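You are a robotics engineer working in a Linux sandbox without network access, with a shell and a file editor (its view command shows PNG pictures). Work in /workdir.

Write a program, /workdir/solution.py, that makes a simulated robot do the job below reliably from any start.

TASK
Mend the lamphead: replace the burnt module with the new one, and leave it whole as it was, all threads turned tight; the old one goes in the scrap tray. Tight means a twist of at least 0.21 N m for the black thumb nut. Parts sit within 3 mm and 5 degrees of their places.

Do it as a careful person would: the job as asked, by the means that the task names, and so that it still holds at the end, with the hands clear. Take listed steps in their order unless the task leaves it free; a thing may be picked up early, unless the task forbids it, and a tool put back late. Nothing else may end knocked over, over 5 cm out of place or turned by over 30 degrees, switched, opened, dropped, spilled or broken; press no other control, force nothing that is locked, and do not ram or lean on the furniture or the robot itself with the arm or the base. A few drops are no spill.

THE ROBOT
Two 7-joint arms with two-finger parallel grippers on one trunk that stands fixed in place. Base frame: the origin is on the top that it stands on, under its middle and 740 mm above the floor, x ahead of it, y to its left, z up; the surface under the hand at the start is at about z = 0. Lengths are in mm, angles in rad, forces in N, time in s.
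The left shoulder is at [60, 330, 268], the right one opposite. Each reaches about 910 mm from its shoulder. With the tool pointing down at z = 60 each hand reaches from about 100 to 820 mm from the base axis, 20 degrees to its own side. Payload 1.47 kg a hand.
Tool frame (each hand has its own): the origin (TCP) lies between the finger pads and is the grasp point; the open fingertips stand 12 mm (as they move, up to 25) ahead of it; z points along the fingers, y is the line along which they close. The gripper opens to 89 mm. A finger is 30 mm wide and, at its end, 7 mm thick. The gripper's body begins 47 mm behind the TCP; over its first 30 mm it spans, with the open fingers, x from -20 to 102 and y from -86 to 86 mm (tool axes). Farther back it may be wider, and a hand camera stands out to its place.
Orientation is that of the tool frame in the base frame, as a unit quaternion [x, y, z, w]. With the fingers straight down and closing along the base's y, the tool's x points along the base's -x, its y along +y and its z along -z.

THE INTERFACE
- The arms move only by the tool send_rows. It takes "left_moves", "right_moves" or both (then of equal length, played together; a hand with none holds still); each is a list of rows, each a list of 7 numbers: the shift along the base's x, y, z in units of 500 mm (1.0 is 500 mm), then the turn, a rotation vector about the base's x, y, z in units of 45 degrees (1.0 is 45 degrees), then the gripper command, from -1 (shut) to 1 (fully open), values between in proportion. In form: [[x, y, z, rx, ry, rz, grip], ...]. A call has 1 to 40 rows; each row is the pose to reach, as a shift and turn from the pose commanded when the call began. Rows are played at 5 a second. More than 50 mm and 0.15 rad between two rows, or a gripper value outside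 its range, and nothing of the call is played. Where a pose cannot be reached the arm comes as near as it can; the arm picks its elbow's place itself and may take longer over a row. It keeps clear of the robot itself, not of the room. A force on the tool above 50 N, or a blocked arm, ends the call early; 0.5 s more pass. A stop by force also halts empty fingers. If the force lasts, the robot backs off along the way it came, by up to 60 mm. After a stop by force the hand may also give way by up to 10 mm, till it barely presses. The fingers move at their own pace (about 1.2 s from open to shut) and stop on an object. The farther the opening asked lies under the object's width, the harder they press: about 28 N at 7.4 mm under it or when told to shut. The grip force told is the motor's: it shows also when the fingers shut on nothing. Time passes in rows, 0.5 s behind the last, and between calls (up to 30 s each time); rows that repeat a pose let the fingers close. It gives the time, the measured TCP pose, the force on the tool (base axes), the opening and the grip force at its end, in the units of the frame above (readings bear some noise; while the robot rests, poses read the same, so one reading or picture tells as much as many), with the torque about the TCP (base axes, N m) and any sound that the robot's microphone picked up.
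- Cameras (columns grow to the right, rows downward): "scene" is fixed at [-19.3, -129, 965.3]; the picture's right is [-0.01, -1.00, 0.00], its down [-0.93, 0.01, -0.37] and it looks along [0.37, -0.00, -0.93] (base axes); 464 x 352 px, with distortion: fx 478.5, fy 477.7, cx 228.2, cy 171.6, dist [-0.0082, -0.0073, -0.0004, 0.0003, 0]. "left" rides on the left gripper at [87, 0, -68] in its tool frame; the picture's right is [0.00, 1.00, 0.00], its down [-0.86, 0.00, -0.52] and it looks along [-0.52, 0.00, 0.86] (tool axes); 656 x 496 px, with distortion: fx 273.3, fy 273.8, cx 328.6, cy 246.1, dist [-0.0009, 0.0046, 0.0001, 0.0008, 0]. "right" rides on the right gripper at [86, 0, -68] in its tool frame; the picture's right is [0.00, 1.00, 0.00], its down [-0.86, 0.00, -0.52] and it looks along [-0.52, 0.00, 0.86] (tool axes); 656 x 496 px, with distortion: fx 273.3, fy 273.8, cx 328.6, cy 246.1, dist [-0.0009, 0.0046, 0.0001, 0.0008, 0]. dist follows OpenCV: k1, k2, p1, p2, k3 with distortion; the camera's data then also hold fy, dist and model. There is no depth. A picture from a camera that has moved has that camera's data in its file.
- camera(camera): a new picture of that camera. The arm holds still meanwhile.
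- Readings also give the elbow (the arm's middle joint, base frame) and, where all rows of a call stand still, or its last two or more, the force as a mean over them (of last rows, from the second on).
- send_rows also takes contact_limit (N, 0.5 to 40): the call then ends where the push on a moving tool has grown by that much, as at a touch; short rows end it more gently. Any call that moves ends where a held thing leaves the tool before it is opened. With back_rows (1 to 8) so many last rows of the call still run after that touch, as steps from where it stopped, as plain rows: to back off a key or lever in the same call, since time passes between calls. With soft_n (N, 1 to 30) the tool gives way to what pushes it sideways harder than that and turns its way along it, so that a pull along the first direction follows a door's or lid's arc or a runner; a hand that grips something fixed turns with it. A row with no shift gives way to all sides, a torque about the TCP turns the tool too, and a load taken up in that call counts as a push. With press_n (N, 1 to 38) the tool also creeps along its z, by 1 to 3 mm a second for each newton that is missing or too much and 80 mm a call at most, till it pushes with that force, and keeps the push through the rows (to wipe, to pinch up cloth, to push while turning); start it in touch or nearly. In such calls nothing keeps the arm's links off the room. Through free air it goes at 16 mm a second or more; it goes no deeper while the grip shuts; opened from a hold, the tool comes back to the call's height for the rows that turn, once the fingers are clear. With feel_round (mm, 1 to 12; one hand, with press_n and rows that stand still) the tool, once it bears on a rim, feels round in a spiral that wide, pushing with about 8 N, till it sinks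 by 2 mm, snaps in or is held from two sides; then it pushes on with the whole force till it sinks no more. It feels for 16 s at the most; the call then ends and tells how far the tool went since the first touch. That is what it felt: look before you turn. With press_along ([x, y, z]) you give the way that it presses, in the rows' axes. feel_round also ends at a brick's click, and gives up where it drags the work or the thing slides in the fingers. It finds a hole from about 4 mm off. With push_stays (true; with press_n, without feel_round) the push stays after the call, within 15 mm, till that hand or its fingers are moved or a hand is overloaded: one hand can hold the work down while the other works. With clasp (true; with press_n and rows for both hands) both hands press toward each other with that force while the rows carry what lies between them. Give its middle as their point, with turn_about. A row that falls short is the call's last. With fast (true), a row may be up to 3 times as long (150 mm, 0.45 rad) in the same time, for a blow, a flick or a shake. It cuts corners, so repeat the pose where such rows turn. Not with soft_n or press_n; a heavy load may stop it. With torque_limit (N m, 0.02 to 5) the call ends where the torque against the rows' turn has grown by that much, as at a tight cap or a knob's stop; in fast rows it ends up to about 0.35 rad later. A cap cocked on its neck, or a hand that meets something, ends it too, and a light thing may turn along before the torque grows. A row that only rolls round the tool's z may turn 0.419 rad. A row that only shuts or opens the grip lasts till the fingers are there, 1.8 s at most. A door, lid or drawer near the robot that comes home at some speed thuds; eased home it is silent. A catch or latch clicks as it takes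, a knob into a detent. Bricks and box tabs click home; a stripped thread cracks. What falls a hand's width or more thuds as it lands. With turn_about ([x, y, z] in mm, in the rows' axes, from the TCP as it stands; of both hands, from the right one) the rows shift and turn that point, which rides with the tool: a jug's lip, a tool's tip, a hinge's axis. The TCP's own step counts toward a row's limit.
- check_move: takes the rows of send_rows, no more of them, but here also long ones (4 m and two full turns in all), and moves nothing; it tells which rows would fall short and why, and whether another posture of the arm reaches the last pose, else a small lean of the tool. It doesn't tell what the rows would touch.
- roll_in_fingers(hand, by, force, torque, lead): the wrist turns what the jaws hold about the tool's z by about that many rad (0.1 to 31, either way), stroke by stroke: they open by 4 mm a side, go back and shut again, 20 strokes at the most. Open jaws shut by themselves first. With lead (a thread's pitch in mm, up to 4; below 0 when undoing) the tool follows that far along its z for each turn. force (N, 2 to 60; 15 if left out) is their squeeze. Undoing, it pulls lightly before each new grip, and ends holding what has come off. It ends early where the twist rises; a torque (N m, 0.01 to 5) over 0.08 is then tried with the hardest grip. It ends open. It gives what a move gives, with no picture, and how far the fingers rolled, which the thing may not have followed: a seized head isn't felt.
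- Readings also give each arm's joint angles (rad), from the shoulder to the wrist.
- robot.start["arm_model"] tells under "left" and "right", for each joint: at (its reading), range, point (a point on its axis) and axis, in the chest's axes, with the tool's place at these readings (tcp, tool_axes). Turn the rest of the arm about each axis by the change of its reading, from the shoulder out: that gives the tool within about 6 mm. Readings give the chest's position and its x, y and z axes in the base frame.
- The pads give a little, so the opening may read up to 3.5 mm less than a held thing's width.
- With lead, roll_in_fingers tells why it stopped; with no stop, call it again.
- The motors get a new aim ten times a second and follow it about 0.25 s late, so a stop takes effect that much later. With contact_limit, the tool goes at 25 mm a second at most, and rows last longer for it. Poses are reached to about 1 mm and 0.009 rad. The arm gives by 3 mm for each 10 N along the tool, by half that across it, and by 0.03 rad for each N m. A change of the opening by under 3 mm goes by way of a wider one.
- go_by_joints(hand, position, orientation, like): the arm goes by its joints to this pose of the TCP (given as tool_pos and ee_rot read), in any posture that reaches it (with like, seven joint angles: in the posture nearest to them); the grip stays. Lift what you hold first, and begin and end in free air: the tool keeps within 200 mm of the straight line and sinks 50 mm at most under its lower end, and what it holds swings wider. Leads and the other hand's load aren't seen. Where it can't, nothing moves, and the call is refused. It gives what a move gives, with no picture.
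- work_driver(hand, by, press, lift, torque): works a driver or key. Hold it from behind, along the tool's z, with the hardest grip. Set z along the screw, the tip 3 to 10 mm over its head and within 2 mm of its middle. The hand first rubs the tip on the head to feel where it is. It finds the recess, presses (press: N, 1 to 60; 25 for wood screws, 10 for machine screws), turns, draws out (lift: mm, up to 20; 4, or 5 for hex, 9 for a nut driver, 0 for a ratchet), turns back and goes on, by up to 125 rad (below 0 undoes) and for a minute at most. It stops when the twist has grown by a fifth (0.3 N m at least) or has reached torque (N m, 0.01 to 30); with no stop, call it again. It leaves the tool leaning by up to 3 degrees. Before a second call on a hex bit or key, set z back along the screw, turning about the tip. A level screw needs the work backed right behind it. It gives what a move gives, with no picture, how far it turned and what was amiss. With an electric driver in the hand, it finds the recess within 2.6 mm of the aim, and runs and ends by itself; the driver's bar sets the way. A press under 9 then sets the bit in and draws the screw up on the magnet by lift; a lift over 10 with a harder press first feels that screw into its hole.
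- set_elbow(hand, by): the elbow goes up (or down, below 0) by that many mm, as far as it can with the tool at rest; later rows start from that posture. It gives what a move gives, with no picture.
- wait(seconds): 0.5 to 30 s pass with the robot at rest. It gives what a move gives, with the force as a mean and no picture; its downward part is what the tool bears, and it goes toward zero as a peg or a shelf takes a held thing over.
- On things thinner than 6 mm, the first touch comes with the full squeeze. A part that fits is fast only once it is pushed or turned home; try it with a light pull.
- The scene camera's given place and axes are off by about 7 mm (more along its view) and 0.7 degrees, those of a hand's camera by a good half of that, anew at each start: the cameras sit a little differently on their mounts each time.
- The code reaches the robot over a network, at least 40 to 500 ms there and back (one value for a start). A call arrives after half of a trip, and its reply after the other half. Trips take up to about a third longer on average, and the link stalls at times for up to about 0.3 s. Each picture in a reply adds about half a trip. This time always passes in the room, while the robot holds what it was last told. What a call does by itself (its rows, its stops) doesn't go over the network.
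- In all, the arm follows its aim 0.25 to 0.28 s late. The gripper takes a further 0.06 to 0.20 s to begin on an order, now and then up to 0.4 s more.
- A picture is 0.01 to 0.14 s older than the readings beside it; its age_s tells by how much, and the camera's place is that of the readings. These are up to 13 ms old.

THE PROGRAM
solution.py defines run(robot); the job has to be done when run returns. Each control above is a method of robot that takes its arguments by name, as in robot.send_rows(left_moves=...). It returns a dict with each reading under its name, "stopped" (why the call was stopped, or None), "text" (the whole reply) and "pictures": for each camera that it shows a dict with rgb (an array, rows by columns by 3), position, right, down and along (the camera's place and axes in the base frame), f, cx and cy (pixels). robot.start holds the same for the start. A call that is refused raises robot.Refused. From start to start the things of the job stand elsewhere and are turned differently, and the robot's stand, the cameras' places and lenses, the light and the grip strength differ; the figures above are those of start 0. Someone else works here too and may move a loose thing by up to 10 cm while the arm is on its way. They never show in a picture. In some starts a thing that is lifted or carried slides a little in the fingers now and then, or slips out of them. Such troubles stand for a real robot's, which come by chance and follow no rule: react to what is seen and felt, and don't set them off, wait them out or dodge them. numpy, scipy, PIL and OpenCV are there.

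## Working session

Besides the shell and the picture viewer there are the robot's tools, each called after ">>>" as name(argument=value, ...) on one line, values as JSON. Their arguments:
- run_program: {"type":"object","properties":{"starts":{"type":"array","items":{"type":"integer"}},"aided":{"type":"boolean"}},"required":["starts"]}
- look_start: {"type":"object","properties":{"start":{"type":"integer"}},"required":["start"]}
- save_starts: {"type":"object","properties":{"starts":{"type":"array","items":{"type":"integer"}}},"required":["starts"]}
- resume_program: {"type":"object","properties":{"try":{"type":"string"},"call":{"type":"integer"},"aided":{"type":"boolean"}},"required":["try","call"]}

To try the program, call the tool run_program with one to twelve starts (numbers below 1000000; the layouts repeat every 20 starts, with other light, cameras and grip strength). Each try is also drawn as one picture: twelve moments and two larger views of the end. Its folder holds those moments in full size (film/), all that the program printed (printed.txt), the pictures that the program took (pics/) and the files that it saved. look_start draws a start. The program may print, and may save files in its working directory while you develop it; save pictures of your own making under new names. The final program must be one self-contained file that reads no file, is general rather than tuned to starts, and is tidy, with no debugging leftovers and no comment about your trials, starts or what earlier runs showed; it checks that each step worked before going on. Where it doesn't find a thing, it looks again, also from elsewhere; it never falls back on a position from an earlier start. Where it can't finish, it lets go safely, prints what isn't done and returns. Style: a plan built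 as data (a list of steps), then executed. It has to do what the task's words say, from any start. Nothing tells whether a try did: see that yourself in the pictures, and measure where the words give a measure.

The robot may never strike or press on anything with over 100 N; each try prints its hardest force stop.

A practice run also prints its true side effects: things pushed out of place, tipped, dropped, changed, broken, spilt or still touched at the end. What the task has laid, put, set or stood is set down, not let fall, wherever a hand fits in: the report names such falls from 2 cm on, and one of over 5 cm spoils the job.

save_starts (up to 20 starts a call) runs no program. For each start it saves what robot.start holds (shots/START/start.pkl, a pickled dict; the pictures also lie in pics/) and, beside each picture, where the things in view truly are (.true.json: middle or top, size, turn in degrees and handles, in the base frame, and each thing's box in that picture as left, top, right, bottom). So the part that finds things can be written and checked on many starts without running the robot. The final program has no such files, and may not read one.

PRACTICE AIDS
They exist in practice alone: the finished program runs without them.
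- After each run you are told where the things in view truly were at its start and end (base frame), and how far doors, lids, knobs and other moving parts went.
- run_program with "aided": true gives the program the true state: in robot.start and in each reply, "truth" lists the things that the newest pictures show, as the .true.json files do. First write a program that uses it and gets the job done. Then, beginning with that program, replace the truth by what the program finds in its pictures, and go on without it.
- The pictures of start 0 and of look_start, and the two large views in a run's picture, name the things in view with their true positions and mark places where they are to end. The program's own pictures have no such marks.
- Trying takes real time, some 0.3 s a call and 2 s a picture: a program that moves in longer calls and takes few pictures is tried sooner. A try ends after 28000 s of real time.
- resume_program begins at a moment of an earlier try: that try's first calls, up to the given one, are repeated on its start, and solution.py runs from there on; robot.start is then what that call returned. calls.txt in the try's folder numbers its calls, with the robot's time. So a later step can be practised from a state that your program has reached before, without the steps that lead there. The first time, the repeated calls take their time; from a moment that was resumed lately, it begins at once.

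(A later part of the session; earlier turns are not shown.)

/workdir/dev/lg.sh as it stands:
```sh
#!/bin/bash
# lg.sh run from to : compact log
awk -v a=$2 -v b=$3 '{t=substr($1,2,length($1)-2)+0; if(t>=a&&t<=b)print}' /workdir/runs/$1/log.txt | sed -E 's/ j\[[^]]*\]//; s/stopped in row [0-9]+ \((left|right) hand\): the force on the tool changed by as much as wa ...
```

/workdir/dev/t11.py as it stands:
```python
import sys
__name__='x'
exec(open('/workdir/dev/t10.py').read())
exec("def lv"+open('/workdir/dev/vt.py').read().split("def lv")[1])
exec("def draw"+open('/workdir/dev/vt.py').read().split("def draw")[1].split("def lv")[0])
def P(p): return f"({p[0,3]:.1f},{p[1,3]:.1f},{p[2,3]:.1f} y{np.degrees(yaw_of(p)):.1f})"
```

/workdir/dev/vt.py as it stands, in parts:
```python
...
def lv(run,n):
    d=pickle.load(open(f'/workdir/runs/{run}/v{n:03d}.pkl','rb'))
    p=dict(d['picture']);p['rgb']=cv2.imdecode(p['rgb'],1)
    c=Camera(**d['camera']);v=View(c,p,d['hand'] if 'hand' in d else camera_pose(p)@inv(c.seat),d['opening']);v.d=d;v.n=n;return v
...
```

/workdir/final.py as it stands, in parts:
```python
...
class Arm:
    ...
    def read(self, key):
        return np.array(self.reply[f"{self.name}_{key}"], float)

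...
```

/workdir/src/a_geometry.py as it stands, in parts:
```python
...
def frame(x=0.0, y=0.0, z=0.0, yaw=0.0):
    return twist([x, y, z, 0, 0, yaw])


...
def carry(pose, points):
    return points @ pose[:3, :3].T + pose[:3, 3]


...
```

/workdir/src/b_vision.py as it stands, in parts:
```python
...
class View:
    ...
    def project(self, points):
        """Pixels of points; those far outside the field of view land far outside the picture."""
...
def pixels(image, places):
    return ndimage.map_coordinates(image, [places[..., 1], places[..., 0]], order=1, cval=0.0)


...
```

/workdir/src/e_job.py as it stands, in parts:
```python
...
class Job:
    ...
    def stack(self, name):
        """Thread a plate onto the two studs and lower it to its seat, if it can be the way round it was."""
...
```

>>> run_program(starts=[21,24,30,31,33,34,35,36,37,38,42,43])

```text
start 21: the program ran to its end; ended at 1458 s after 515 calls; force stops 0; side effects: none; picture: runs/023_start21/film.png
truly, at the start (base frame, mm): module middle [200.0, -6.0, 51.0], turned -90.0 degrees; module middle [200.0, -50.0, 51.0], turned -90.0 degrees; module middle [162.0, -257.0, 6.0], turned 21.0 degrees; reflector block middle [200.0, -50.0, 64.0], turned -90.0 degrees; lens plate middle [200.0, -50.0, 77.0], turned -90.0 degrees; lamp hood middle [200.0, -50.0, 84.0], turned -90.0 degrees; black thumb nut middle [200.0, 30.0, 99.0], turned -90.0 degrees; black thumb nut middle [200.0, -130.0, 99.0], turned -90.0 degrees; burnt module middle [200.0, -94.0, 51.0], turned -90.0 degrees; scrap top [320.0, 220.0, 4.0], turned -90.0 degrees; lamphead leaflet middle [404.0, -137.0, 133.0], turned -86.0 degrees; scrap tray middle [320.0, 220.0, 15.0], turned -90.0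 degrees
truly, at the end (base frame, mm): module middle [200.0, -6.0, 51.0], turned -90.0 degrees; module middle [200.0, -50.0, 51.0], turned -90.0 degrees; module middle [200.0, -94.0, 51.0], turned -90.0 degrees; reflector block middle [200.0, -49.0, 64.0], turned -90.0 degrees; lens plate middle [201.0, -49.0, 77.0], turned -90.0 degrees; lamp hood middle [200.0, -49.0, 84.0], turned -90.0 degrees; black thumb nut middle [200.0, 30.0, 99.0], turned -127.0 degrees; black thumb nut middle [200.0, -130.0, 99.0], turned 66.0 degrees; burnt module middle [321.0, 218.0, 10.0], turned -88.0 degrees; scrap top [320.0, 220.0, 4.0], turned -90.0 degrees
Done: the lamphead is mended, both nuts are tight and the burnt module is in the scrap tray.

start 24: the program ran to its end; ended at 1376 s after 432 calls; force stops 0; side effects: none; picture: runs/023_start24/film.png
truly, at the start (base frame, mm): module middle [300.0, -156.0, 51.0], turned -90.0 degrees; module middle [300.0, -200.0, 51.0], turned -90.0 degrees; module middle [191.0, -178.0, 6.0], turned 131.0 degrees; reflector block middle [300.0, -200.0, 64.0], turned -90.0 degrees; lens plate middle [300.0, -200.0, 77.0], turned -90.0 degrees; lamp hood middle [300.0, -200.0, 84.0], turned -90.0 degrees; black thumb nut middle [300.0, -120.0, 99.0], turned -90.0 degrees; black thumb nut middle [300.0, -280.0, 99.0], turned -90.0 degrees; burnt module middle [300.0, -244.0, 51.0], turned -90.0 degrees; scrap top [420.0, 70.0, 4.0], turned -90.0 degrees; scrap tray middle [420.0, 70.0, 15.0], turned -90.0 degrees; lamphead leaflet middle [580.0, -278.0, 133.0], turned -105.0 degrees
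truly, at the end (base frame, mm): module middle [300.0, -156.0, 51.0], turned -90.0 degrees; module middle [300.0, -200.0, 51.0], turned -90.0 degrees; module middle [300.0, -244.0, 51.0], turned -180.0 degrees; reflector block middle [300.0, -200.0, 64.0], turned -90.0 degrees; lens plate middle [301.0, -199.0, 77.0], turned -90.0 degrees; lamp hood middle [300.0, -199.0, 84.0], turned -90.0 degrees; black thumb nut middle [300.0, -120.0, 99.0], turned 82.0 degrees; black thumb nut middle [300.0, -280.0, 99.0], turned 49.0 degrees; burnt module middle [420.0, 71.0, 10.0], turned -138.0 degrees; scrap top [420.0, 70.0, 4.0], turned -90.0 degrees; strap clamp middle [379.0, 745.0, 5.0], turned 0.0 degrees; brass thumb nut middle [280.0, 790.0, 9.0], turned -90.0 degrees; strap clamp middle [379.0, 800.0, 5.0], turned 0.0 degrees
[718] set the new module in: the right hand fell short of its goal
Done: the lamphead is mended, both nuts are tight and the burnt module is in the scrap tray.

start 30: the program ran to its end; ended at 1327 s after 401 calls; force stops 0; side effects: none; picture: runs/023_start30/film.png
truly, at the start (base frame, mm): module middle [250.0, -56.0, 51.0], turned -90.0 degrees; module middle [250.0, -100.0, 51.0], turned -90.0 degrees; module middle [359.0, -190.0, 6.0], turned -83.0 degrees; reflector block middle [250.0, -100.0, 64.0], turned -90.0 degrees; lens plate middle [250.0, -100.0, 77.0], turned -90.0 degrees; lamp hood middle [250.0, -100.0, 84.0], turned -90.0 degrees; black thumb nut middle [250.0, -20.0, 99.0], turned -90.0 degrees; black thumb nut middle [250.0, -180.0, 99.0], turned -90.0 degrees; burnt module middle [250.0, -144.0, 51.0], turned -90.0 degrees; scrap top [370.0, 170.0, 4.0], turned -90.0 degrees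; lamphead leaflet middle [563.0, -26.0, 133.0], turned -84.0 degrees; scrap tray middle [370.0, 170.0, 15.0], turned -90.0 degrees
truly, at the end (base frame, mm): module middle [250.0, -56.0, 51.0], turned -90.0 degrees; module middle [250.0, -100.0, 51.0], turned -90.0 degrees; module middle [250.0, -144.0, 51.0], turned 0.0 degrees; reflector block middle [250.0, -99.0, 64.0], turned -90.0 degrees; lens plate middle [250.0, -99.0, 77.0], turned -90.0 degrees; lamp hood middle [249.0, -99.0, 84.0], turned -90.0 degrees; black thumb nut middle [250.0, -20.0, 99.0], turned -114.0 degrees; black thumb nut middle [250.0, -180.0, 99.0], turned 51.0 degrees; burnt module middle [372.0, 172.0, 10.0], turned -137.0 degrees; scrap top [370.0, 170.0, 4.0], turned -90.0 degrees; strap clamp middle [329.0, 845.0, 5.0], turned 0.0 degrees
Done: the lamphead is mended, both nuts are tight and the burnt module is in the scrap tray.

start 31: the program ran to its end; ended at 1404 s after 403 calls; force stops 0; side effects: none; picture: runs/023_start31/film.png
truly, at the start (base frame, mm): module middle [250.0, -56.0, 51.0], turned -90.0 degrees; module middle [250.0, -100.0, 51.0], turned -90.0 degrees; module middle [338.0, -3.0, 6.0], turned -65.0 degrees; reflector block middle [250.0, -100.0, 64.0], turned -90.0 degrees; lens plate middle [250.0, -100.0, 77.0], turned -90.0 degrees; lamp hood middle [250.0, -100.0, 84.0], turned -90.0 degrees; black thumb nut middle [250.0, -20.0, 99.0], turned -90.0 degrees; black thumb nut middle [250.0, -180.0, 99.0], turned -90.0 degrees; burnt module middle [250.0, -144.0, 51.0], turned -90.0 degrees; scrap top [370.0, 170.0, 4.0], turned -90.0 degrees; scrap tray middle [370.0, 170.0, 15.0], turned -90.0 degrees; lamphead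 leaflet middle [524.0, -205.0, 133.0], turned -92.0 degrees
truly, at the end (base frame, mm): module middle [250.0, -56.0, 51.0], turned -90.0 degrees; module middle [250.0, -100.0, 51.0], turned -90.0 degrees; module middle [250.0, -144.0, 51.0], turned 0.0 degrees; reflector block middle [250.0, -99.0, 64.0], turned -90.0 degrees; lens plate middle [251.0, -99.0, 77.0], turned -90.0 degrees; lamp hood middle [250.0, -100.0, 84.0], turned -90.0 degrees; black thumb nut middle [250.0, -20.0, 99.0], turned -62.0 degrees; black thumb nut middle [250.0, -180.0, 99.0], turned -12.0 degrees; burnt module middle [372.0, 171.0, 10.0], turned -133.0 degrees; scrap top [370.0, 170.0, 4.0], turned -90.0 degrees; strap clamp middle [329.0, 845.0, 5.0], turned 0.0 degrees
Done: the lamphead is mended, both nuts are tight and the burnt module is in the scrap tray.

start 33: the program ran to its end; ended at 1435 s after 392 calls; force stops 0; side effects: none; picture: runs/023_start33/film.png
truly, at the start (base frame, mm): module middle [300.0, -106.0, 51.0], turned -90.0 degrees; module middle [300.0, -150.0, 51.0], turned -90.0 degrees; module middle [204.0, -163.0, 6.0], turned 119.0 degrees; reflector block middle [300.0, -150.0, 64.0], turned -90.0 degrees; lens plate middle [300.0, -150.0, 77.0], turned -90.0 degrees; lamp hood middle [300.0, -150.0, 84.0], turned -90.0 degrees; black thumb nut middle [300.0, -70.0, 99.0], turned -90.0 degrees; black thumb nut middle [300.0, -230.0, 99.0], turned -90.0 degrees; burnt module middle [300.0, -194.0, 51.0], turned -90.0 degrees; scrap top [420.0, 120.0, 4.0], turned -90.0 degrees; scrap tray middle [420.0, 120.0, 15.0], turned -90.0 degrees; lamphead leaflet middle [627.0, -185.0, 133.0], turned -81.0 degrees
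truly, at the end (base frame, mm): module middle [300.0, -106.0, 51.0], turned -90.0 degrees; module middle [300.0, -150.0, 51.0], turned -90.0 degrees; module middle [300.0, -194.0, 51.0], turned -180.0 degrees; reflector block middle [301.0, -150.0, 64.0], turned -90.0 degrees; lens plate middle [300.0, -149.0, 77.0], turned -90.0 degrees; lamp hood middle [300.0, -150.0, 84.0], turned -90.0 degrees; black thumb nut middle [300.0, -70.0, 99.0], turned -126.0 degrees; black thumb nut middle [300.0, -230.0, 99.0], turned -115.0 degrees; burnt module middle [423.0, 120.0, 10.0], turned -132.0 degrees; scrap top [420.0, 120.0, 4.0], turned -90.0 degrees; strap clamp middle [379.0, 795.0, 5.0], turned 0.0 degrees; brass thumb nut middle [280.0, 840.0, 9.0], turned -90.0 degrees
Done: the lamphead is mended, both nuts are tight and the burnt module is in the scrap tray.

start 34: the program ran to its end; ended at 1456 s after 422 calls; force stops 0; side effects: none; picture: runs/023_start34/film.png
truly, at the start (base frame, mm): module middle [250.0, -106.0, 51.0], turned -90.0 degrees; module middle [250.0, -150.0, 51.0], turned -90.0 degrees; module middle [334.0, -302.0, 6.0], turned -67.0 degrees; reflector block middle [250.0, -150.0, 64.0], turned -90.0 degrees; lens plate middle [250.0, -150.0, 77.0], turned -90.0 degrees; lamp hood middle [250.0, -150.0, 84.0], turned -90.0 degrees; black thumb nut middle [250.0, -70.0, 99.0], turned -90.0 degrees; black thumb nut middle [250.0, -230.0, 99.0], turned -90.0 degrees; burnt module middle [250.0, -194.0, 51.0], turned -90.0 degrees; scrap top [370.0, 120.0, 4.0], turned -90.0 degrees; lamphead leaflet middle [549.0, -209.0, 133.0], turned -88.0 degrees; scrap tray middle [370.0, 120.0, 15.0], turned -90.0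 degrees
truly, at the end (base frame, mm): module middle [250.0, -106.0, 51.0], turned -90.0 degrees; module middle [250.0, -150.0, 51.0], turned -90.0 degrees; module middle [250.0, -194.0, 51.0], turned 0.0 degrees; reflector block middle [250.0, -150.0, 64.0], turned -90.0 degrees; lens plate middle [251.0, -149.0, 77.0], turned -90.0 degrees; lamp hood middle [250.0, -149.0, 84.0], turned -90.0 degrees; black thumb nut middle [250.0, -70.0, 99.0], turned 66.0 degrees; black thumb nut middle [250.0, -230.0, 99.0], turned 59.0 degrees; burnt module middle [369.0, 123.0, 10.0], turned -132.0 degrees; scrap top [370.0, 120.0, 4.0], turned -90.0 degrees; strap clamp middle [329.0, 795.0, 5.0], turned 0.0 degrees
Done: the lamphead is mended, both nuts are tight and the burnt module is in the scrap tray.

start 35: the program ran to its end; ended at 1506 s after 414 calls; force stops 0; side effects: none; picture: runs/023_start35/film.png
truly, at the start (base frame, mm): module middle [300.0, -106.0, 51.0], turned -90.0 degrees; module middle [300.0, -150.0, 51.0], turned -90.0 degrees; module middle [390.0, -73.0, 6.0], turned 47.0 degrees; reflector block middle [300.0, -150.0, 64.0], turned -90.0 degrees; lens plate middle [300.0, -150.0, 77.0], turned -90.0 degrees; lamp hood middle [300.0, -150.0, 84.0], turned -90.0 degrees; black thumb nut middle [300.0, -70.0, 99.0], turned -90.0 degrees; black thumb nut middle [300.0, -230.0, 99.0], turned -90.0 degrees; burnt module middle [300.0, -194.0, 51.0], turned -90.0 degrees; scrap top [420.0, 120.0, 4.0], turned -90.0 degrees; scrap tray middle [420.0, 120.0, 15.0], turned -90.0 degrees; lamphead leaflet middle [620.0, -157.0, 133.0], turned -98.0 degrees
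truly, at the end (base frame, mm): module middle [300.0, -106.0, 51.0], turned -90.0 degrees; module middle [300.0, -150.0, 51.0], turned -90.0 degrees; module middle [300.0, -194.0, 51.0], turned 90.0 degrees; reflector block middle [301.0, -150.0, 64.0], turned -90.0 degrees; lens plate middle [301.0, -151.0, 77.0], turned -90.0 degrees; lamp hood middle [301.0, -149.0, 84.0], turned -90.0 degrees; black thumb nut middle [300.0, -70.0, 99.0], turned -118.0 degrees; black thumb nut middle [300.0, -230.0, 99.0], turned 67.0 degrees; burnt module middle [421.0, 124.0, 10.0], turned -132.0 degrees; scrap top [420.0, 120.0, 4.0], turned -90.0 degrees; strap clamp middle [379.0, 795.0, 5.0], turned 0.0 degrees; brass thumb nut middle [280.0, 840.0, 9.0], turned -90.0 degrees
Done: the lamphead is mended, both nuts are tight and the burnt module is in the scrap tray.

start 36: the program ran to its end; ended at 1446 s after 419 calls; force stops 0; side effects: none; picture: runs/023_start36/film.png
truly, at the start (base frame, mm): module middle [250.0, 44.0, 51.0], turned -90.0 degrees; module middle [250.0, 0.0, 51.0], turned -90.0 degrees; module middle [297.0, -300.0, 6.0], turned -17.0 degrees; reflector block middle [250.0, 0.0, 64.0], turned -90.0 degrees; lens plate middle [250.0, 0.0, 77.0], turned -90.0 degrees; lamp hood middle [250.0, 0.0, 84.0], turned -90.0 degrees; black thumb nut middle [250.0, 80.0, 99.0], turned -90.0 degrees; black thumb nut middle [250.0, -80.0, 99.0], turned -90.0 degrees; burnt module middle [250.0, -44.0, 51.0], turned -90.0 degrees; scrap top [370.0, 270.0, 4.0], turned -90.0 degrees; scrap tray middle [370.0, 270.0, 15.0], turned -90.0 degrees; lamphead leaflet middle [581.0, -19.0, 133.0], turned -87.0 degrees
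truly, at the end (base frame, mm): module middle [250.0, 44.0, 51.0], turned -90.0 degrees; module middle [250.0, 0.0, 51.0], turned -90.0 degrees; module middle [250.0, -44.0, 51.0], turned 90.0 degrees; reflector block middle [249.0, 0.0, 64.0], turned -90.0 degrees; lens plate middle [251.0, 1.0, 77.0], turned -90.0 degrees; lamp hood middle [250.0, 1.0, 84.0], turned -90.0 degrees; black thumb nut middle [250.0, 80.0, 99.0], turned 42.0 degrees; black thumb nut middle [250.0, -80.0, 99.0], turned -123.0 degrees; burnt module middle [371.0, 268.0, 10.0], turned -133.0 degrees; scrap top [370.0, 270.0, 4.0], turned -90.0 degrees
Done: the lamphead is mended, both nuts are tight and the burnt module is in the scrap tray.

start 37: the program ran to its end; ended at 1467 s after 435 calls; force stops 0; side effects: none; picture: runs/023_start37/film.png
truly, at the start (base frame, mm): module middle [300.0, -206.0, 51.0], turned -90.0 degrees; module middle [300.0, -250.0, 51.0], turned -90.0 degrees; module middle [440.0, -284.0, 6.0], turned 60.0 degrees; reflector block middle [300.0, -250.0, 64.0], turned -90.0 degrees; lens plate middle [300.0, -250.0, 77.0], turned -90.0 degrees; lamp hood middle [300.0, -250.0, 84.0], turned -90.0 degrees; black thumb nut middle [300.0, -170.0, 99.0], turned -90.0 degrees; black thumb nut middle [300.0, -330.0, 99.0], turned -90.0 degrees; burnt module middle [300.0, -294.0, 51.0], turned -90.0 degrees; scrap top [420.0, 20.0, 4.0], turned -90.0 degrees; scrap tray middle [420.0, 20.0, 15.0], turned -90.0 degrees; lamphead leaflet middle [626.0, -363.0, 133.0], turned -98.0 degrees
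truly, at the end (base frame, mm): module middle [300.0, -206.0, 51.0], turned -90.0 degrees; module middle [300.0, -250.0, 51.0], turned -90.0 degrees; module middle [300.0, -294.0, 51.0], turned 0.0 degrees; reflector block middle [300.0, -250.0, 64.0], turned -90.0 degrees; lens plate middle [301.0, -250.0, 77.0], turned -90.0 degrees; lamp hood middle [300.0, -249.0, 84.0], turned -90.0 degrees; black thumb nut middle [300.0, -170.0, 99.0], turned 45.0 degrees; black thumb nut middle [300.0, -330.0, 99.0], turned 64.0 degrees; burnt module middle [423.0, 23.0, 10.0], turned -137.0 degrees; scrap top [420.0, 20.0, 4.0], turned -90.0 degrees; strap clamp middle [379.0, 695.0, 5.0], turned 0.0 degrees; brass thumb nut middle [280.0, 740.0, 9.0], turned -90.0 degrees; strap clamp middle [379.0, 750.0, 5.0], turned 0.0 degrees; brass thumb nut middle [280.0, 805.0, 9.0], turned -90.0 degrees
[732] set the new module in: the fingers shut to 0 mm, not on the new module
Done: the lamphead is mended, both nuts are tight and the burnt module is in the scrap tray.

start 38: the program ran to its end; ended at 1516 s after 402 calls; force stops 0; side effects: none; picture: runs/023_start38/film.png
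truly, at the start (base frame, mm): module middle [200.0, -6.0, 51.0], turned -90.0 degrees; module middle [200.0, -50.0, 51.0], turned -90.0 degrees; module middle [284.0, -180.0, 6.0], turned 52.0 degrees; reflector block middle [200.0, -50.0, 64.0], turned -90.0 degrees; lens plate middle [200.0, -50.0, 77.0], turned -90.0 degrees; lamp hood middle [200.0, -50.0, 84.0], turned -90.0 degrees; black thumb nut middle [200.0, 30.0, 99.0], turned -90.0 degrees; black thumb nut middle [200.0, -130.0, 99.0], turned -90.0 degrees; burnt module middle [200.0, -94.0, 51.0], turned -90.0 degrees; scrap top [320.0, 220.0, 4.0], turned -90.0 degrees; lamphead leaflet middle [518.0, -41.0, 133.0], turned -91.0 degrees; scrap tray middle [320.0, 220.0, 15.0], turned -90.0 degrees
truly, at the end (base frame, mm): module middle [200.0, -6.0, 51.0], turned -90.0 degrees; module middle [200.0, -50.0, 51.0], turned -90.0 degrees; module middle [200.0, -94.0, 51.0], turned 90.0 degrees; reflector block middle [201.0, -50.0, 64.0], turned -90.0 degrees; lens plate middle [200.0, -49.0, 77.0], turned -90.0 degrees; lamp hood middle [201.0, -50.0, 84.0], turned -90.0 degrees; black thumb nut middle [200.0, 30.0, 99.0], turned -131.0 degrees; black thumb nut middle [200.0, -130.0, 99.0], turned 67.0 degrees; burnt module middle [319.0, 228.0, 10.0], turned -87.0 degrees; scrap top [320.0, 220.0, 4.0], turned -90.0 degrees
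Done: the lamphead is mended, both nuts are tight and the burnt module is in the scrap tray.

start 42: the program ran to its end; ended at 1466 s after 418 calls; force stops 0; side effects: none; picture: runs/023_start42/film.png
truly, at the start (base frame, mm): module middle [250.0, 144.0, 51.0], turned -90.0 degrees; module middle [250.0, 100.0, 51.0], turned -90.0 degrees; module middle [352.0, -165.0, 6.0], turned 109.0 degrees; reflector block middle [250.0, 100.0, 64.0], turned -90.0 degrees; lens plate middle [250.0, 100.0, 77.0], turned -90.0 degrees; lamp hood middle [250.0, 100.0, 84.0], turned -90.0 degrees; black thumb nut middle [250.0, 180.0, 99.0], turned -90.0 degrees; black thumb nut middle [250.0, 20.0, 99.0], turned -90.0 degrees; burnt module middle [250.0, 56.0, 51.0], turned -90.0 degrees; scrap top [366.0, 32.0, 4.0], turned -112.0 degrees; lamphead leaflet middle [570.0, 45.0, 133.0], turned -94.0 degrees; scrap tray middle [366.0, 32.0, 15.0], turned -112.0 degrees
truly, at the end (base frame, mm): module middle [250.0, 144.0, 51.0], turned -90.0 degrees; module middle [250.0, 100.0, 51.0], turned -90.0 degrees; module middle [250.0, 56.0, 51.0], turned 90.0 degrees; reflector block middle [251.0, 101.0, 64.0], turned -90.0 degrees; lens plate middle [251.0, 100.0, 77.0], turned -90.0 degrees; lamp hood middle [250.0, 101.0, 84.0], turned -90.0 degrees; black thumb nut middle [250.0, 180.0, 99.0], turned 57.0 degrees; black thumb nut middle [250.0, 20.0, 99.0], turned -133.0 degrees; burnt module middle [368.0, 33.0, 10.0], turned -67.0 degrees; scrap top [366.0, 32.0, 4.0], turned -112.0 degrees
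Done: the lamphead is mended, both nuts are tight and the burnt module is in the scrap tray.

start 43: the program ran to its end; ended at 1346 s after 405 calls; force stops 0; side effects: none; picture: runs/023_start43/film.png
truly, at the start (base frame, mm): module middle [300.0, 94.0, 51.0], turned -90.0 degrees; module middle [300.0, 50.0, 51.0], turned -90.0 degrees; module middle [240.0, -145.0, 6.0], turned 31.0 degrees; reflector block middle [300.0, 50.0, 64.0], turned -90.0 degrees; lens plate middle [300.0, 50.0, 77.0], turned -90.0 degrees; lamp hood middle [300.0, 50.0, 84.0], turned -90.0 degrees; black thumb nut middle [300.0, 130.0, 99.0], turned -90.0 degrees; black thumb nut middle [300.0, -30.0, 99.0], turned -90.0 degrees; burnt module middle [300.0, 6.0, 51.0], turned -90.0 degrees; scrap top [403.0, 12.0, 4.0], turned 96.0 degrees; lamphead leaflet middle [579.0, 64.0, 133.0], turned -90.0 degrees; scrap tray middle [403.0, 12.0, 15.0], turned 96.0 degrees
truly, at the end (base frame, mm): module middle [300.0, 94.0, 51.0], turned -90.0 degrees; module middle [300.0, 50.0, 51.0], turned -90.0 degrees; module middle [300.0, 6.0, 51.0], turned 0.0 degrees; reflector block middle [300.0, 51.0, 64.0], turned -90.0 degrees; lens plate middle [301.0, 50.0, 77.0], turned -90.0 degrees; lamp hood middle [301.0, 50.0, 84.0], turned -90.0 degrees; black thumb nut middle [300.0, 130.0, 99.0], turned 57.0 degrees; black thumb nut middle [300.0, -30.0, 99.0], turned -134.0 degrees; burnt module middle [408.0, 10.0, 10.0], turned -43.0 degrees; scrap top [403.0, 12.0, 4.0], turned 96.0 degrees
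Done: the lamphead is mended, both nuts are tight and the burnt module is in the scrap tray.
```

```bash
cd /workdir; ls runs | tail -3; dev/lg.sh 023_start24 700 760 260 | grep -v "search\|refine" | head -30; echo; dev/lg.sh 023_start37 715 790 150 | grep "look\|measure\|!!!\|set_fing"
```

```text
023_start38
023_start42
023_start43
[704] move (419.5,72.5,28.9 y-137.2 l0.1,-0.1) -> TOUCH  @(420.3,71.6,32.9 y-137.5 l0,-0.3) op31.8 F[0.1, 0.1, 1.3]
[706] set_fingers 46 -> None  @(420.3,71.6,32.9 y-137.5 l0,-0.3) op46.4 F[0.5, -0.1, 0.5]
[707] move (420.3,71.6,84.9 y-137.5 l0,-0.3) -> None  @(419.6,72.3,85.2 y-137.5 l0,-0.3) op46.4 F[0.7, 0.7, -0.8]
[707] look 30 (419.6,72.3,85.2 y-137.5 l0,-0.3)
[707] over_tray_floor . view30 (418.4,69.4,4.0 y-137.2) -> True 
[707] lies_in_tray . view30 -> True 
[707] ===== set the new module in
[712] move (190.4,-174.6,70.0 y-82.1) -> None  @(192.4,-174.2,70.1 y-81.9 l-0.1,-0.2) op54.6 F[0.6, 0.3, -0.4]
[712] look 31 (192.4,-174.2,70.1 y-81.9 l-0.1,-0.2)
[716] move (190.9,-178.5,75.0 y-139.0) -> None  @(188.4,-180.4,75.2 y-139.1 l0.4,0.1) op54.6 F[-0.7, -0.3, -0.2]
[716] look 32 (188.4,-180.4,75.2 y-139.1 l0.4,0.1)
[718] move (190.7,-178.2,50.0 y-139.1) -> TROUBLE  @(189.6,-178,63.1 y-139.1 l0.1,0.3) op54.6 F[-0.1, 0.4, 1.1] right hand out of reach, approached as far as the arm can: row 2 (row 2: the arm would meet the robot's body; short by 4.0 mm and 0.0 rad)|right joi
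[718] !!!!! set the new module in the hand fell short of its goal
[718] ===== free the hands
[720] move (189.6,-178,88.1 y-139.1 l0.1,0.3) -> None  @(188.9,-179.2,87.7 y-139.1 l0,0.4) op54.6 F[-0.5, 0.1, 0.5]
[720] ===== set the new module in
[721] move (190.7,-178.2,75.0 y-139.1) -> None  @(191.9,-177.7,74.4 y-139.0 l-0.1,-0.1) op54.6 F[-0.2, -0.4, -0.6]
[721] look 33 (191.9,-177.7,74.4 y-139.0 l-0.1,-0.1)
[724] move (191.2,-178.3,50.0 y-139.1) -> None  @(192,-177.7,49.7 y-139.1 l0,-0.3) op54.6 F[0.2, 0.1, 0.8]
[725] move (191.3,-178.2,49.9 y-139.1 l0,-0.1) -> None  @(192,-177.7,49.9 y-139.1 l0,-0.3) op54.6 F[0, -0.2, -0.4]
[726] move (191.3,-178.2,50.0 y-139.1 l0,-0.1) -> None  @(190.7,-178.2,49.5 y-139.1 l0.1,0.1) op54.6 F[0.2, 0.8, 0]
[728] move (191.2,-178.3,28.0 y-139.1) -> None  @(190.9,-178.7,29.2 y-139.1 l0.1,0.1) op54.6 F[-0.6, -0.4, 0.2]
[729] move (191.2,-178.3,28.0 y-139.1) -> None  @(191.1,-178.6,27.8 y-139.1 l0.1,0.1) op54.6 F[0.1, -0.3, -0.4]
[731] set_fingers 0 -> None  @(191.3,-178.6,27.8 y-139.0 l-0.5,0.1) op32.1 F[0.8, -0.2, 0.6]
[731] look 34 (191.3,-178.6,27.8 y-139.0 l-0.5,0.1)
[731] check_hold . -> True  hold(-0,0,-27.8 y90.0 l-0.1,-0.5)
[732] move (191.3,-178.6,39.8 y-139.0 l-0.5,0.1) -> None  @(191.2,-177.8,39.8 y-139.0 l-0.5,0.1) op32.1 F[0.4, 0.4, -1.4]
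[736] move (300.3,-244,103.8 y-89.9 l-0.5,0.1) -> None  @(300,-245,102.7 y-89.8 l-0.2,0.0) op32.1 F[0.8, 0.7, -0.2]
[738] raise_elbow -> None  @(299.8,-244.2,103.6 y-89.8 l-0.2,0.0) op32.1 F[0.3, 0.4, 0.3]
[738] look 35 (299.8,-244.2,103.6 y-89.8 l-0.2,0.0)

[717] set_fingers 46 -> None  @(423.2,24.1,33.2 y-137.5 l0.4,-0.0) op46.4 F[0.3, -0.9, 0]
[718] look 29 (422.1,24.2,87.2 y-137.5 l0.4,-0.0)
[723] look 30 (443.6,-285.6,67.1 y-121.9 l-0,0.2)
[730] set_fingers 0 -> None  @(440.1,-283,27.9 y-120.5 l0,-0.4) op0.0 F[-0.7, 0.4, -0.3]
[732] set_fingers 48 -> None  @(440.1,-283,27.8 y-120.5 l0,-0.4) op48.0 F[-0.6, -0.6, 0]
[732] !!!!! set the new module in the fingers shut to 0 mm, not on the new module
[741] look 31 (417.8,-272.4,170.0 y153.7 l0.1,0.2)
[748] look 32 (390.7,-237.5,149.2 y70.7 l0.2,0.1)
[759] look 33 (389.1,-283.4,149.7 y-70.6 l-0.1,-0.1)
[767] look 34 (357.1,-262.7,150.8 y-173.0 l-0,-0.1)
[767] measure . new module [view32 view33 view34] (381.7,-260.1,0.0 y-125.6) -> True (381.1,-260.9,0.0 y-121.3)white
[773] look 35 (381.3,-261.2,79.3 y148.2 l0.1,-0.1)
[779] set_fingers 0 -> None  @(382.3,-261.5,28.6 y148.2 l0.1,-0.1) op32.0 F[-0.9, 0.5, 0]
[779] look 36 (382.3,-261.5,28.6 y148.2 l0.1,-0.1)
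[786] look 37 (300.4,-295.1,104.2 y90.4 l-0,-0.2)
```

View /workdir/runs/023_start21/film.png

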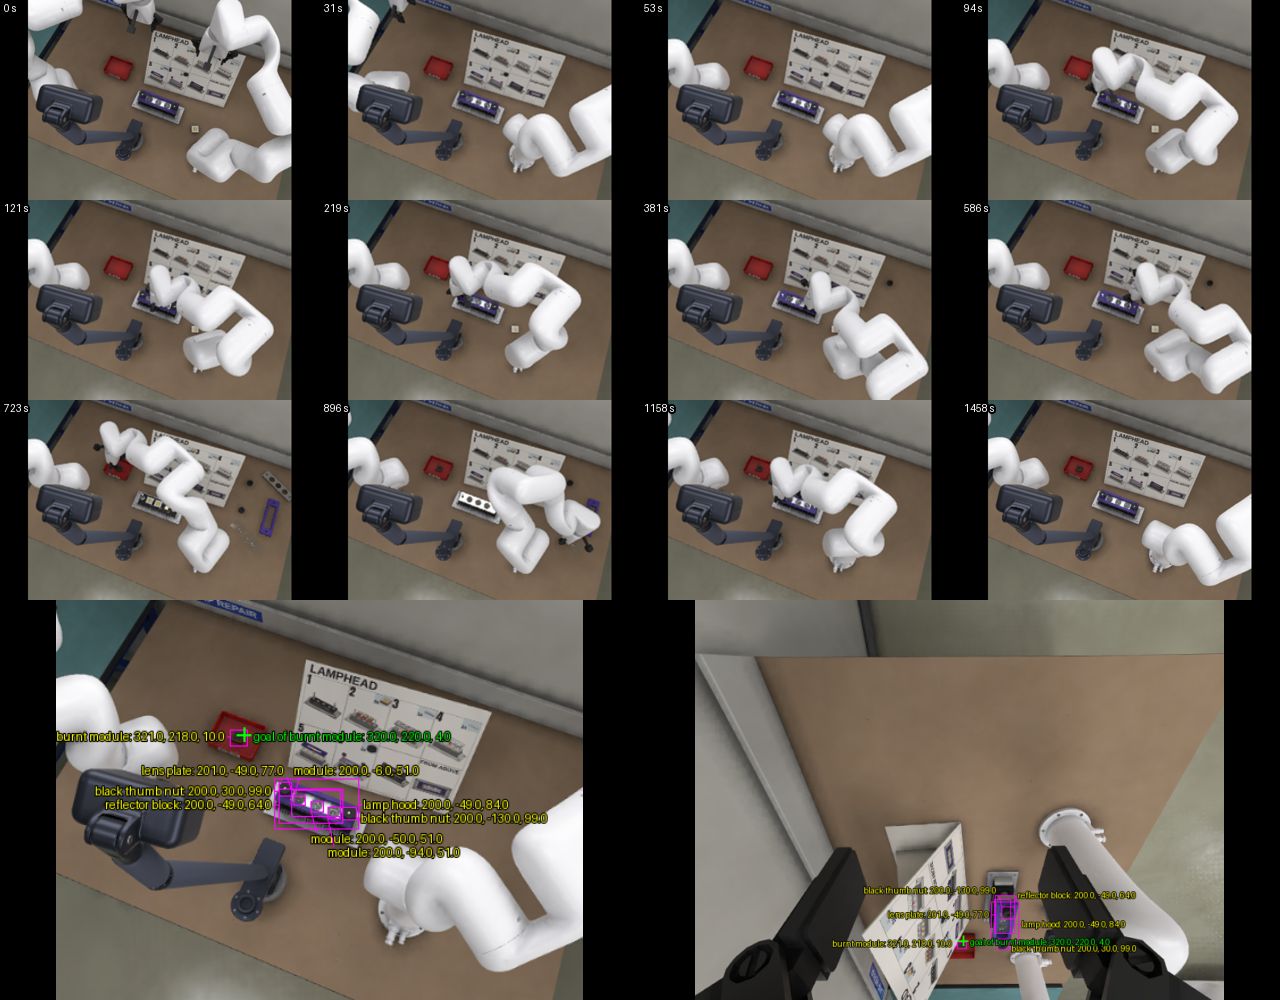

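```bash
cd /workdir; head -3 runs/023_start21/calls.txt; grep -il "crack" runs/02[23]_*/calls.txt runs/02[23]_*/log.txt runs/02[23]_*/printed.txt | wc -l; grep -h " roll " runs/02[23]_*/log.txt | grep " 1.50 " | sed -E 's/.*-> \[([0-9.]+) ([^]]*)\].*/\1 \2/' | sort | uniq -c; cat > /tmp/v4.py <<'EOF'
exec(open('/workdir/dev/t11.py').read())
best=[]
for s,(x,y,yaw) in {21:(404,-137,-86),38:(518,-41,-91),31:(524,-205,-92),30:(563,-26,-84)}.items():
  L=frame(x,y,0,np.radians(yaw))
  u,w=np.meshgrid(np.linspace(-215,215,1290),np.linspace(1.03,-0.03,930))
  pts=carry(L,np.stack([u,-96+w*125,w*265],-1))
  for n in range(1,22):
    v=lv(f'023_start{s}',n);q=v.project(pts[::30,::30]);c=pixels(v.clear,q).mean()
    area=abs(cv2.contourArea(np.float32([q[0,0],q[0,-1],q[-1,-1],q[-1,0]])))
    best.append((c**4*min(area,2e5),s,n,pts))
best.sort(key=lambda b:-b[0]);_,s,n,pts=best[0];print([(round(b[0]),b[1],b[2]) for b in best[:4]])
v=lv(f'023_start{s}',n);q=v.project(pts).astype(np.float32)
cv2.imwrite('/workdir/dev/m.png',cv2.remap(v.rgb.astype(np.uint8)[:,:,::-1].copy(),q[...,0],q[...,1],cv2.INTER_CUBIC))
EOF
python3 /tmp/v4.py
```

```text
1 1.0 s send_rows
2 1.9 s send_rows
3 2.0 s check_move
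0
      5 0.00 the twist at the wrist rose to the torque asked for
     36 0.02 the twist at the wrist rose to the torque asked for
      2 0.12 the twist at the wrist rose to the torque asked for
      1 0.17 the twist at the wrist rose to the torque asked for
      1 1.50 
[(51117, 21, 8), (49969, 38, 8), (44598, 21, 7), (38041, 30, 8)]
```

View /workdir/dev/m.png

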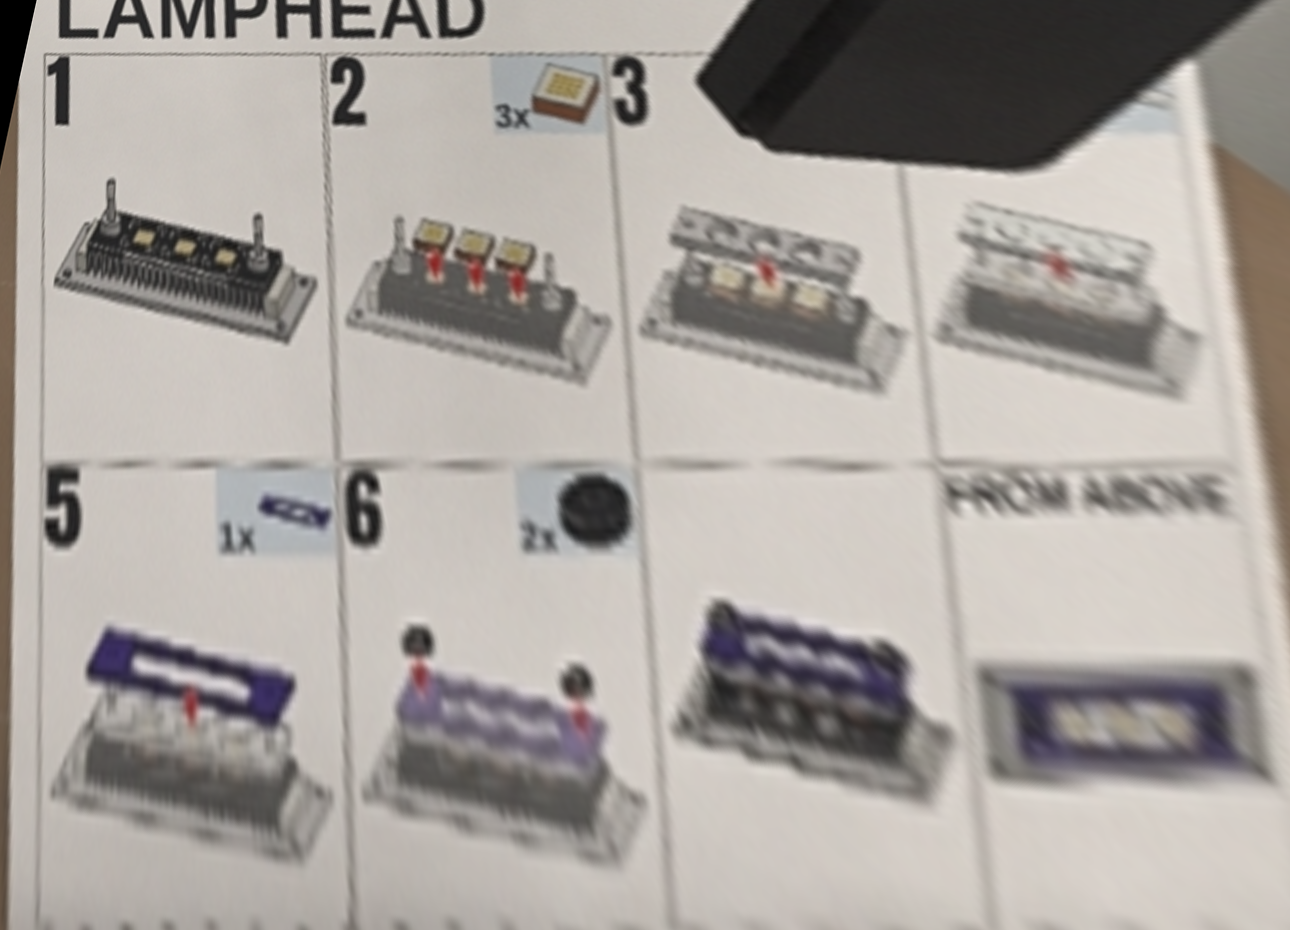

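```bash
cd /workdir; for f in $(grep -l " roll .* 1.50 0.30 -> \[\(1.50\|0.1\)" runs/02[23]_*/log.txt); do echo $f; awk '/===== screw the first/{f=1} f' $f | grep " roll \|=====\|refine" | grep -v "look the\|hands clear\|purple" | sed -E 's/ j\[[^]]*\]//; s/ STOP.*//; s/the twist at the wrist rose to the torque asked for/TORQUE/; s/refine \[view[0-9]+\] dark [^>]*> /seen /; s/ l[-0-9.]+,[-0-9.]+//g' | cut -c1-130; done
```

```text
runs/022_start28/log.txt
[1132] ===== screw the first nut on
[1140] seen [(340.8,-179.9,-0.0 y-150.1) 1.00] 
[1146] seen [(340.3,-179.7,-0.0 y-150.0) 0.94] 
[1155] seen [(199.8,-70.6,120.7 y-118.4) 1.00] 
[1155] seen [(199.8,-70.6,120.7 y-118.4) 1.00] 
[1224] roll right 31.00 0.30 -> [19.20 ]  @(199.6,-70.4,119.6 y41.7) op44.4 F[0.0, -0.5, 1.0]
[1286] roll right 31.00 0.30 -> [15.71 ]  @(200.4,-69.4,117.3 y41.5) op44.4 F[0.3, 0.7, 0.6]
[1320] roll right 15.36 0.30 -> [3.19 TORQUE]  @(199.9,-70.0,116.5 y-155.2) op43.8 F[-0.1, 0.3, 0.5]
[1326] seen [(200.0,-69.9,88.5 y-90.0) 0.62] 
[1326] ===== screw the second nut on
[1334] seen [(341.2,-340.2,-0.0 y-179.9) 1.00] 
[1340] seen [(341.3,-339.2,-0.0 y-179.9) 0.84] 
[1348] seen [(199.5,-231.9,121.6 y-144.4) 1.00] 
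[1348] seen [(199.5,-231.9,121.6 y-144.4) 1.00] 
[1426] roll right 31.00 0.30 -> [17.10 ]  @(200.9,-230.5,119.9 y135.1) op44.1 F[-0.4, 0.4, 0.3]
[1488] roll right 31.00 0.30 -> [15.53 ]  @(199.6,-229.4,116.4 y144.4) op44.1 F[-0.4, 0.0, 0.4]
[1524] roll right 17.63 0.30 -> [5.41 TORQUE]  @(200.1,-229.5,115.7 y-114.6) op44.1 F[0.3, -0.8, 0.2]
[1531] seen [(199.9,-229.9,88.6 y-90.0) 0.50] 
[1531] ===== check that the first nut is tight
[1550] roll right 1.50 0.30 -> [0.02 TORQUE]  @(199.8,-70.2,117.0 y-128.6) op44.1 F[0.0, 0.3, 0.4]
[1556] ===== check that the second nut is tight
[1583] roll right 1.50 0.30 -> [0.12 TORQUE]  @(200.3,-229.9,117.7 y-154.0) op44.2 F[-0.4, -0.3, 0.0]
runs/022_start32/log.txt
[948] ===== screw the first nut on
[951] seen [(180.4,22.0,-0.0 y-120.3) 1.00] 
[958] seen [(180.7,22.1,-0.0 y-90.3) 1.00] 
[966] seen [(300.4,-20.5,122.4 y-127.7) 0.94] 
[966] seen [(300.5,-20.5,122.4 y-127.7) 0.97] 
[1042] roll right 31.00 0.30 -> [18.50 ]  @(300.0,-20.1,121.1 y71.7) op43.9 F[0.5, 0.0, -0.4]
[1104] roll right 31.00 0.30 -> [15.71 ]  @(300.1,-19.9,118.7 y71.4) op43.9 F[-1.4, -0.5, -0.2]
[1139] roll right 16.06 0.30 -> [3.63 TORQUE]  @(300.0,-19.8,117.7 y-96.5) op43.9 F[-0.8, 0.0, -0.6]
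[1146] seen [(299.8,-19.8,87.9 y-90.0) 0.56] 
[1146] ===== screw the second nut on
[1150] seen [(178.9,-140.0,-0.0 y-120.0) 1.00] 
[1156] seen [(179.1,-140.4,-0.0 y-120.2) 1.00] 
[1163] seen [(299.2,-181.0,122.1 y-147.8) 1.00] 
[1163] seen [(299.2,-180.9,122.1 y-147.8) 1.00] 
[1236] roll right 31.00 0.30 -> [19.20 ]  @(300.0,-179.8,120.8 y11.3) op44.6 F[-0.1, 0.0, 0.1]
[1297] roll right 31.00 0.30 -> [15.71 ]  @(300.2,-179.8,116.7 y11.4) op44.6 F[0.2, 0.7, 0.5]
[1325] roll right 15.36 0.30 -> [2.95 TORQUE]  @(300.4,-179.4,116.3 y37.3) op44.1 F[-0.2, 0.3, -0.6]
[1339] seen [(299.8,-179.7,88.3 y-90.0) 0.53] 
[1339] ===== check that the first nut is tight
[1358] roll right 1.50 0.30 -> [0.00 TORQUE]  @(300.8,-19.2,117.2 y-129.7) op44.2 F[-1.2, 0.1, -0.6]
[1364] ===== check that the second nut is tight
[1379] roll right 1.50 0.30 -> [1.50 ]  @(300.0,-180.2,116.2 y126.1) op44.3 F[-0.2, 0.2, 0.1]
[1391] roll right 1.50 0.30 -> [0.02 TORQUE]  @(300.1,-180.2,116.2 y122.6) op44.3 F[0.6, -0.1, 0.4]
runs/023_start33/log.txt
[934] ===== screw the first nut on
[941] seen [(450.7,-320.4,-0.0 y179.5) 1.00] 
[950] seen [(450.7,-320.3,-0.0 y179.3) 0.78] 
[960] seen [(301.4,-69.4,120.2 y-132.6) 1.00] 
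[960] seen [(301.3,-69.4,120.2 y-132.6) 1.00] 
[1039] roll right 31.00 0.30 -> [17.98 ]  @(299.8,-69.9,120.9 y96.6) op44.0 F[-0.1, 0.6, -0.3]
[1109] roll right 31.00 0.30 -> [15.53 ]  @(300.5,-69.8,119.7 y105.7) op44.0 F[-0.2, -0.3, 0.8]
[1147] roll right 16.76 0.30 -> [4.52 TORQUE]  @(300.0,-70.0,117.8 y-100.3) op44.0 F[-0.4, 0.2, -0.8]
[1154] seen [(300.1,-69.9,88.1 y-89.9) 0.66] 
[1154] ===== screw the second nut on
[1161] seen [(310.7,-399.6,-0.0 y179.5) 1.00] 
[1168] seen [(310.6,-399.4,0.0 y179.4) 0.81] 
[1175] seen [(300.8,-229.8,121.2 y-157.3) 0.78] 
[1175] seen [(300.7,-229.9,121.1 y-157.3) 0.78] 
[1253] roll right 31.00 0.30 -> [15.45 ]  @(300.4,-230.0,124.3 y-141.5) op43.0 F[0.0, 0.2, 0.1]
[1322] roll right 31.00 0.30 -> [19.57 ]  @(300.0,-230.0,121.1 y-1.9) op44.3 F[-0.2, 0.4, -0.7]
[1350] roll right 15.25 0.30 -> [2.34 TORQUE]  @(300.6,-229.2,120.3 y57.6) op44.3 F[0.2, 0.3, -0.2]
[1363] seen [(300.2,-229.8,88.8 y-89.9) 0.56] 
[1363] ===== check that the first nut is tight
[1382] roll right 1.50 0.30 -> [0.12 TORQUE]  @(300.0,-70.0,116.4 y-139.9) op44.0 F[0.1, 0.1, 1.0]
[1388] ===== check that the second nut is tight
[1409] roll right 1.50 0.30 -> [0.02 TORQUE]  @(299.3,-230.0,117.3 y-160.3) op44.2 F[1.6, 0.2, 0.3]
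runs/023_start36/log.txt
[960] ===== screw the first nut on
[965] seen [(401.5,-98.5,-0.0 y-120.1) 1.00] 
[971] seen [(400.6,-98.1,-0.0 y-119.7) 1.00] 
[981] seen [(250.4,79.5,121.6 y-115.3) 1.00] 
[981] seen [(250.5,79.4,121.6 y-115.3) 1.00] 
[1056] roll right 31.00 0.30 -> [18.33 ]  @(249.9,79.7,120.5 y94.9) op44.1 F[-0.8, -1.4, 1.0]
[1119] roll right 31.00 0.30 -> [15.71 ]  @(249.9,80.0,117.2 y94.5) op44.1 F[0.6, 0.3, 0.8]
[1154] roll right 16.23 0.30 -> [4.05 TORQUE]  @(249.8,80.3,116.3 y-82.6) op44.1 F[-0.3, -0.1, 0.1]
[1160] seen [(250.0,80.1,88.7 y-90.0) 0.69] 
[1160] ===== screw the second nut on
[1168] seen [(402.5,-260.4,-0.0 y-150.1) 1.00] 
[1176] seen [(401.9,-260.3,-0.0 y-150.1) 1.00] 
[1185] seen [(248.8,-80.9,123.9 y-127.5) 1.00] 
[1185] seen [(248.8,-80.8,101.3 y-127.5) 0.41] 
[1264] roll right 31.00 0.30 -> [19.20 ]  @(249.5,-80.2,119.4 y32.3) op44.0 F[0.3, 0.0, -0.8]
[1326] roll right 31.00 0.30 -> [15.71 ]  @(249.8,-79.8,116.9 y31.7) op44.0 F[-0.6, -0.3, -0.4]
[1360] roll right 15.36 0.30 -> [3.19 TORQUE]  @(250.1,-79.6,116.5 y-169.6) op44.0 F[-0.9, -0.9, -0.8]
[1367] seen [(249.9,-79.8,89.1 y-90.0) 0.59] 
[1367] ===== check that the first nut is tight
[1392] roll right 1.50 0.30 -> [0.02 TORQUE]  @(250.0,80.2,117.6 y-122.8) op43.8 F[-0.5, -0.2, -0.2]
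[1397] ===== check that the second nut is tight
[1420] roll right 1.50 0.30 -> [0.17 TORQUE]  @(249.8,-80.1,117.8 y-138.7) op44.6 F[-0.6, -0.2, -0.3]
```

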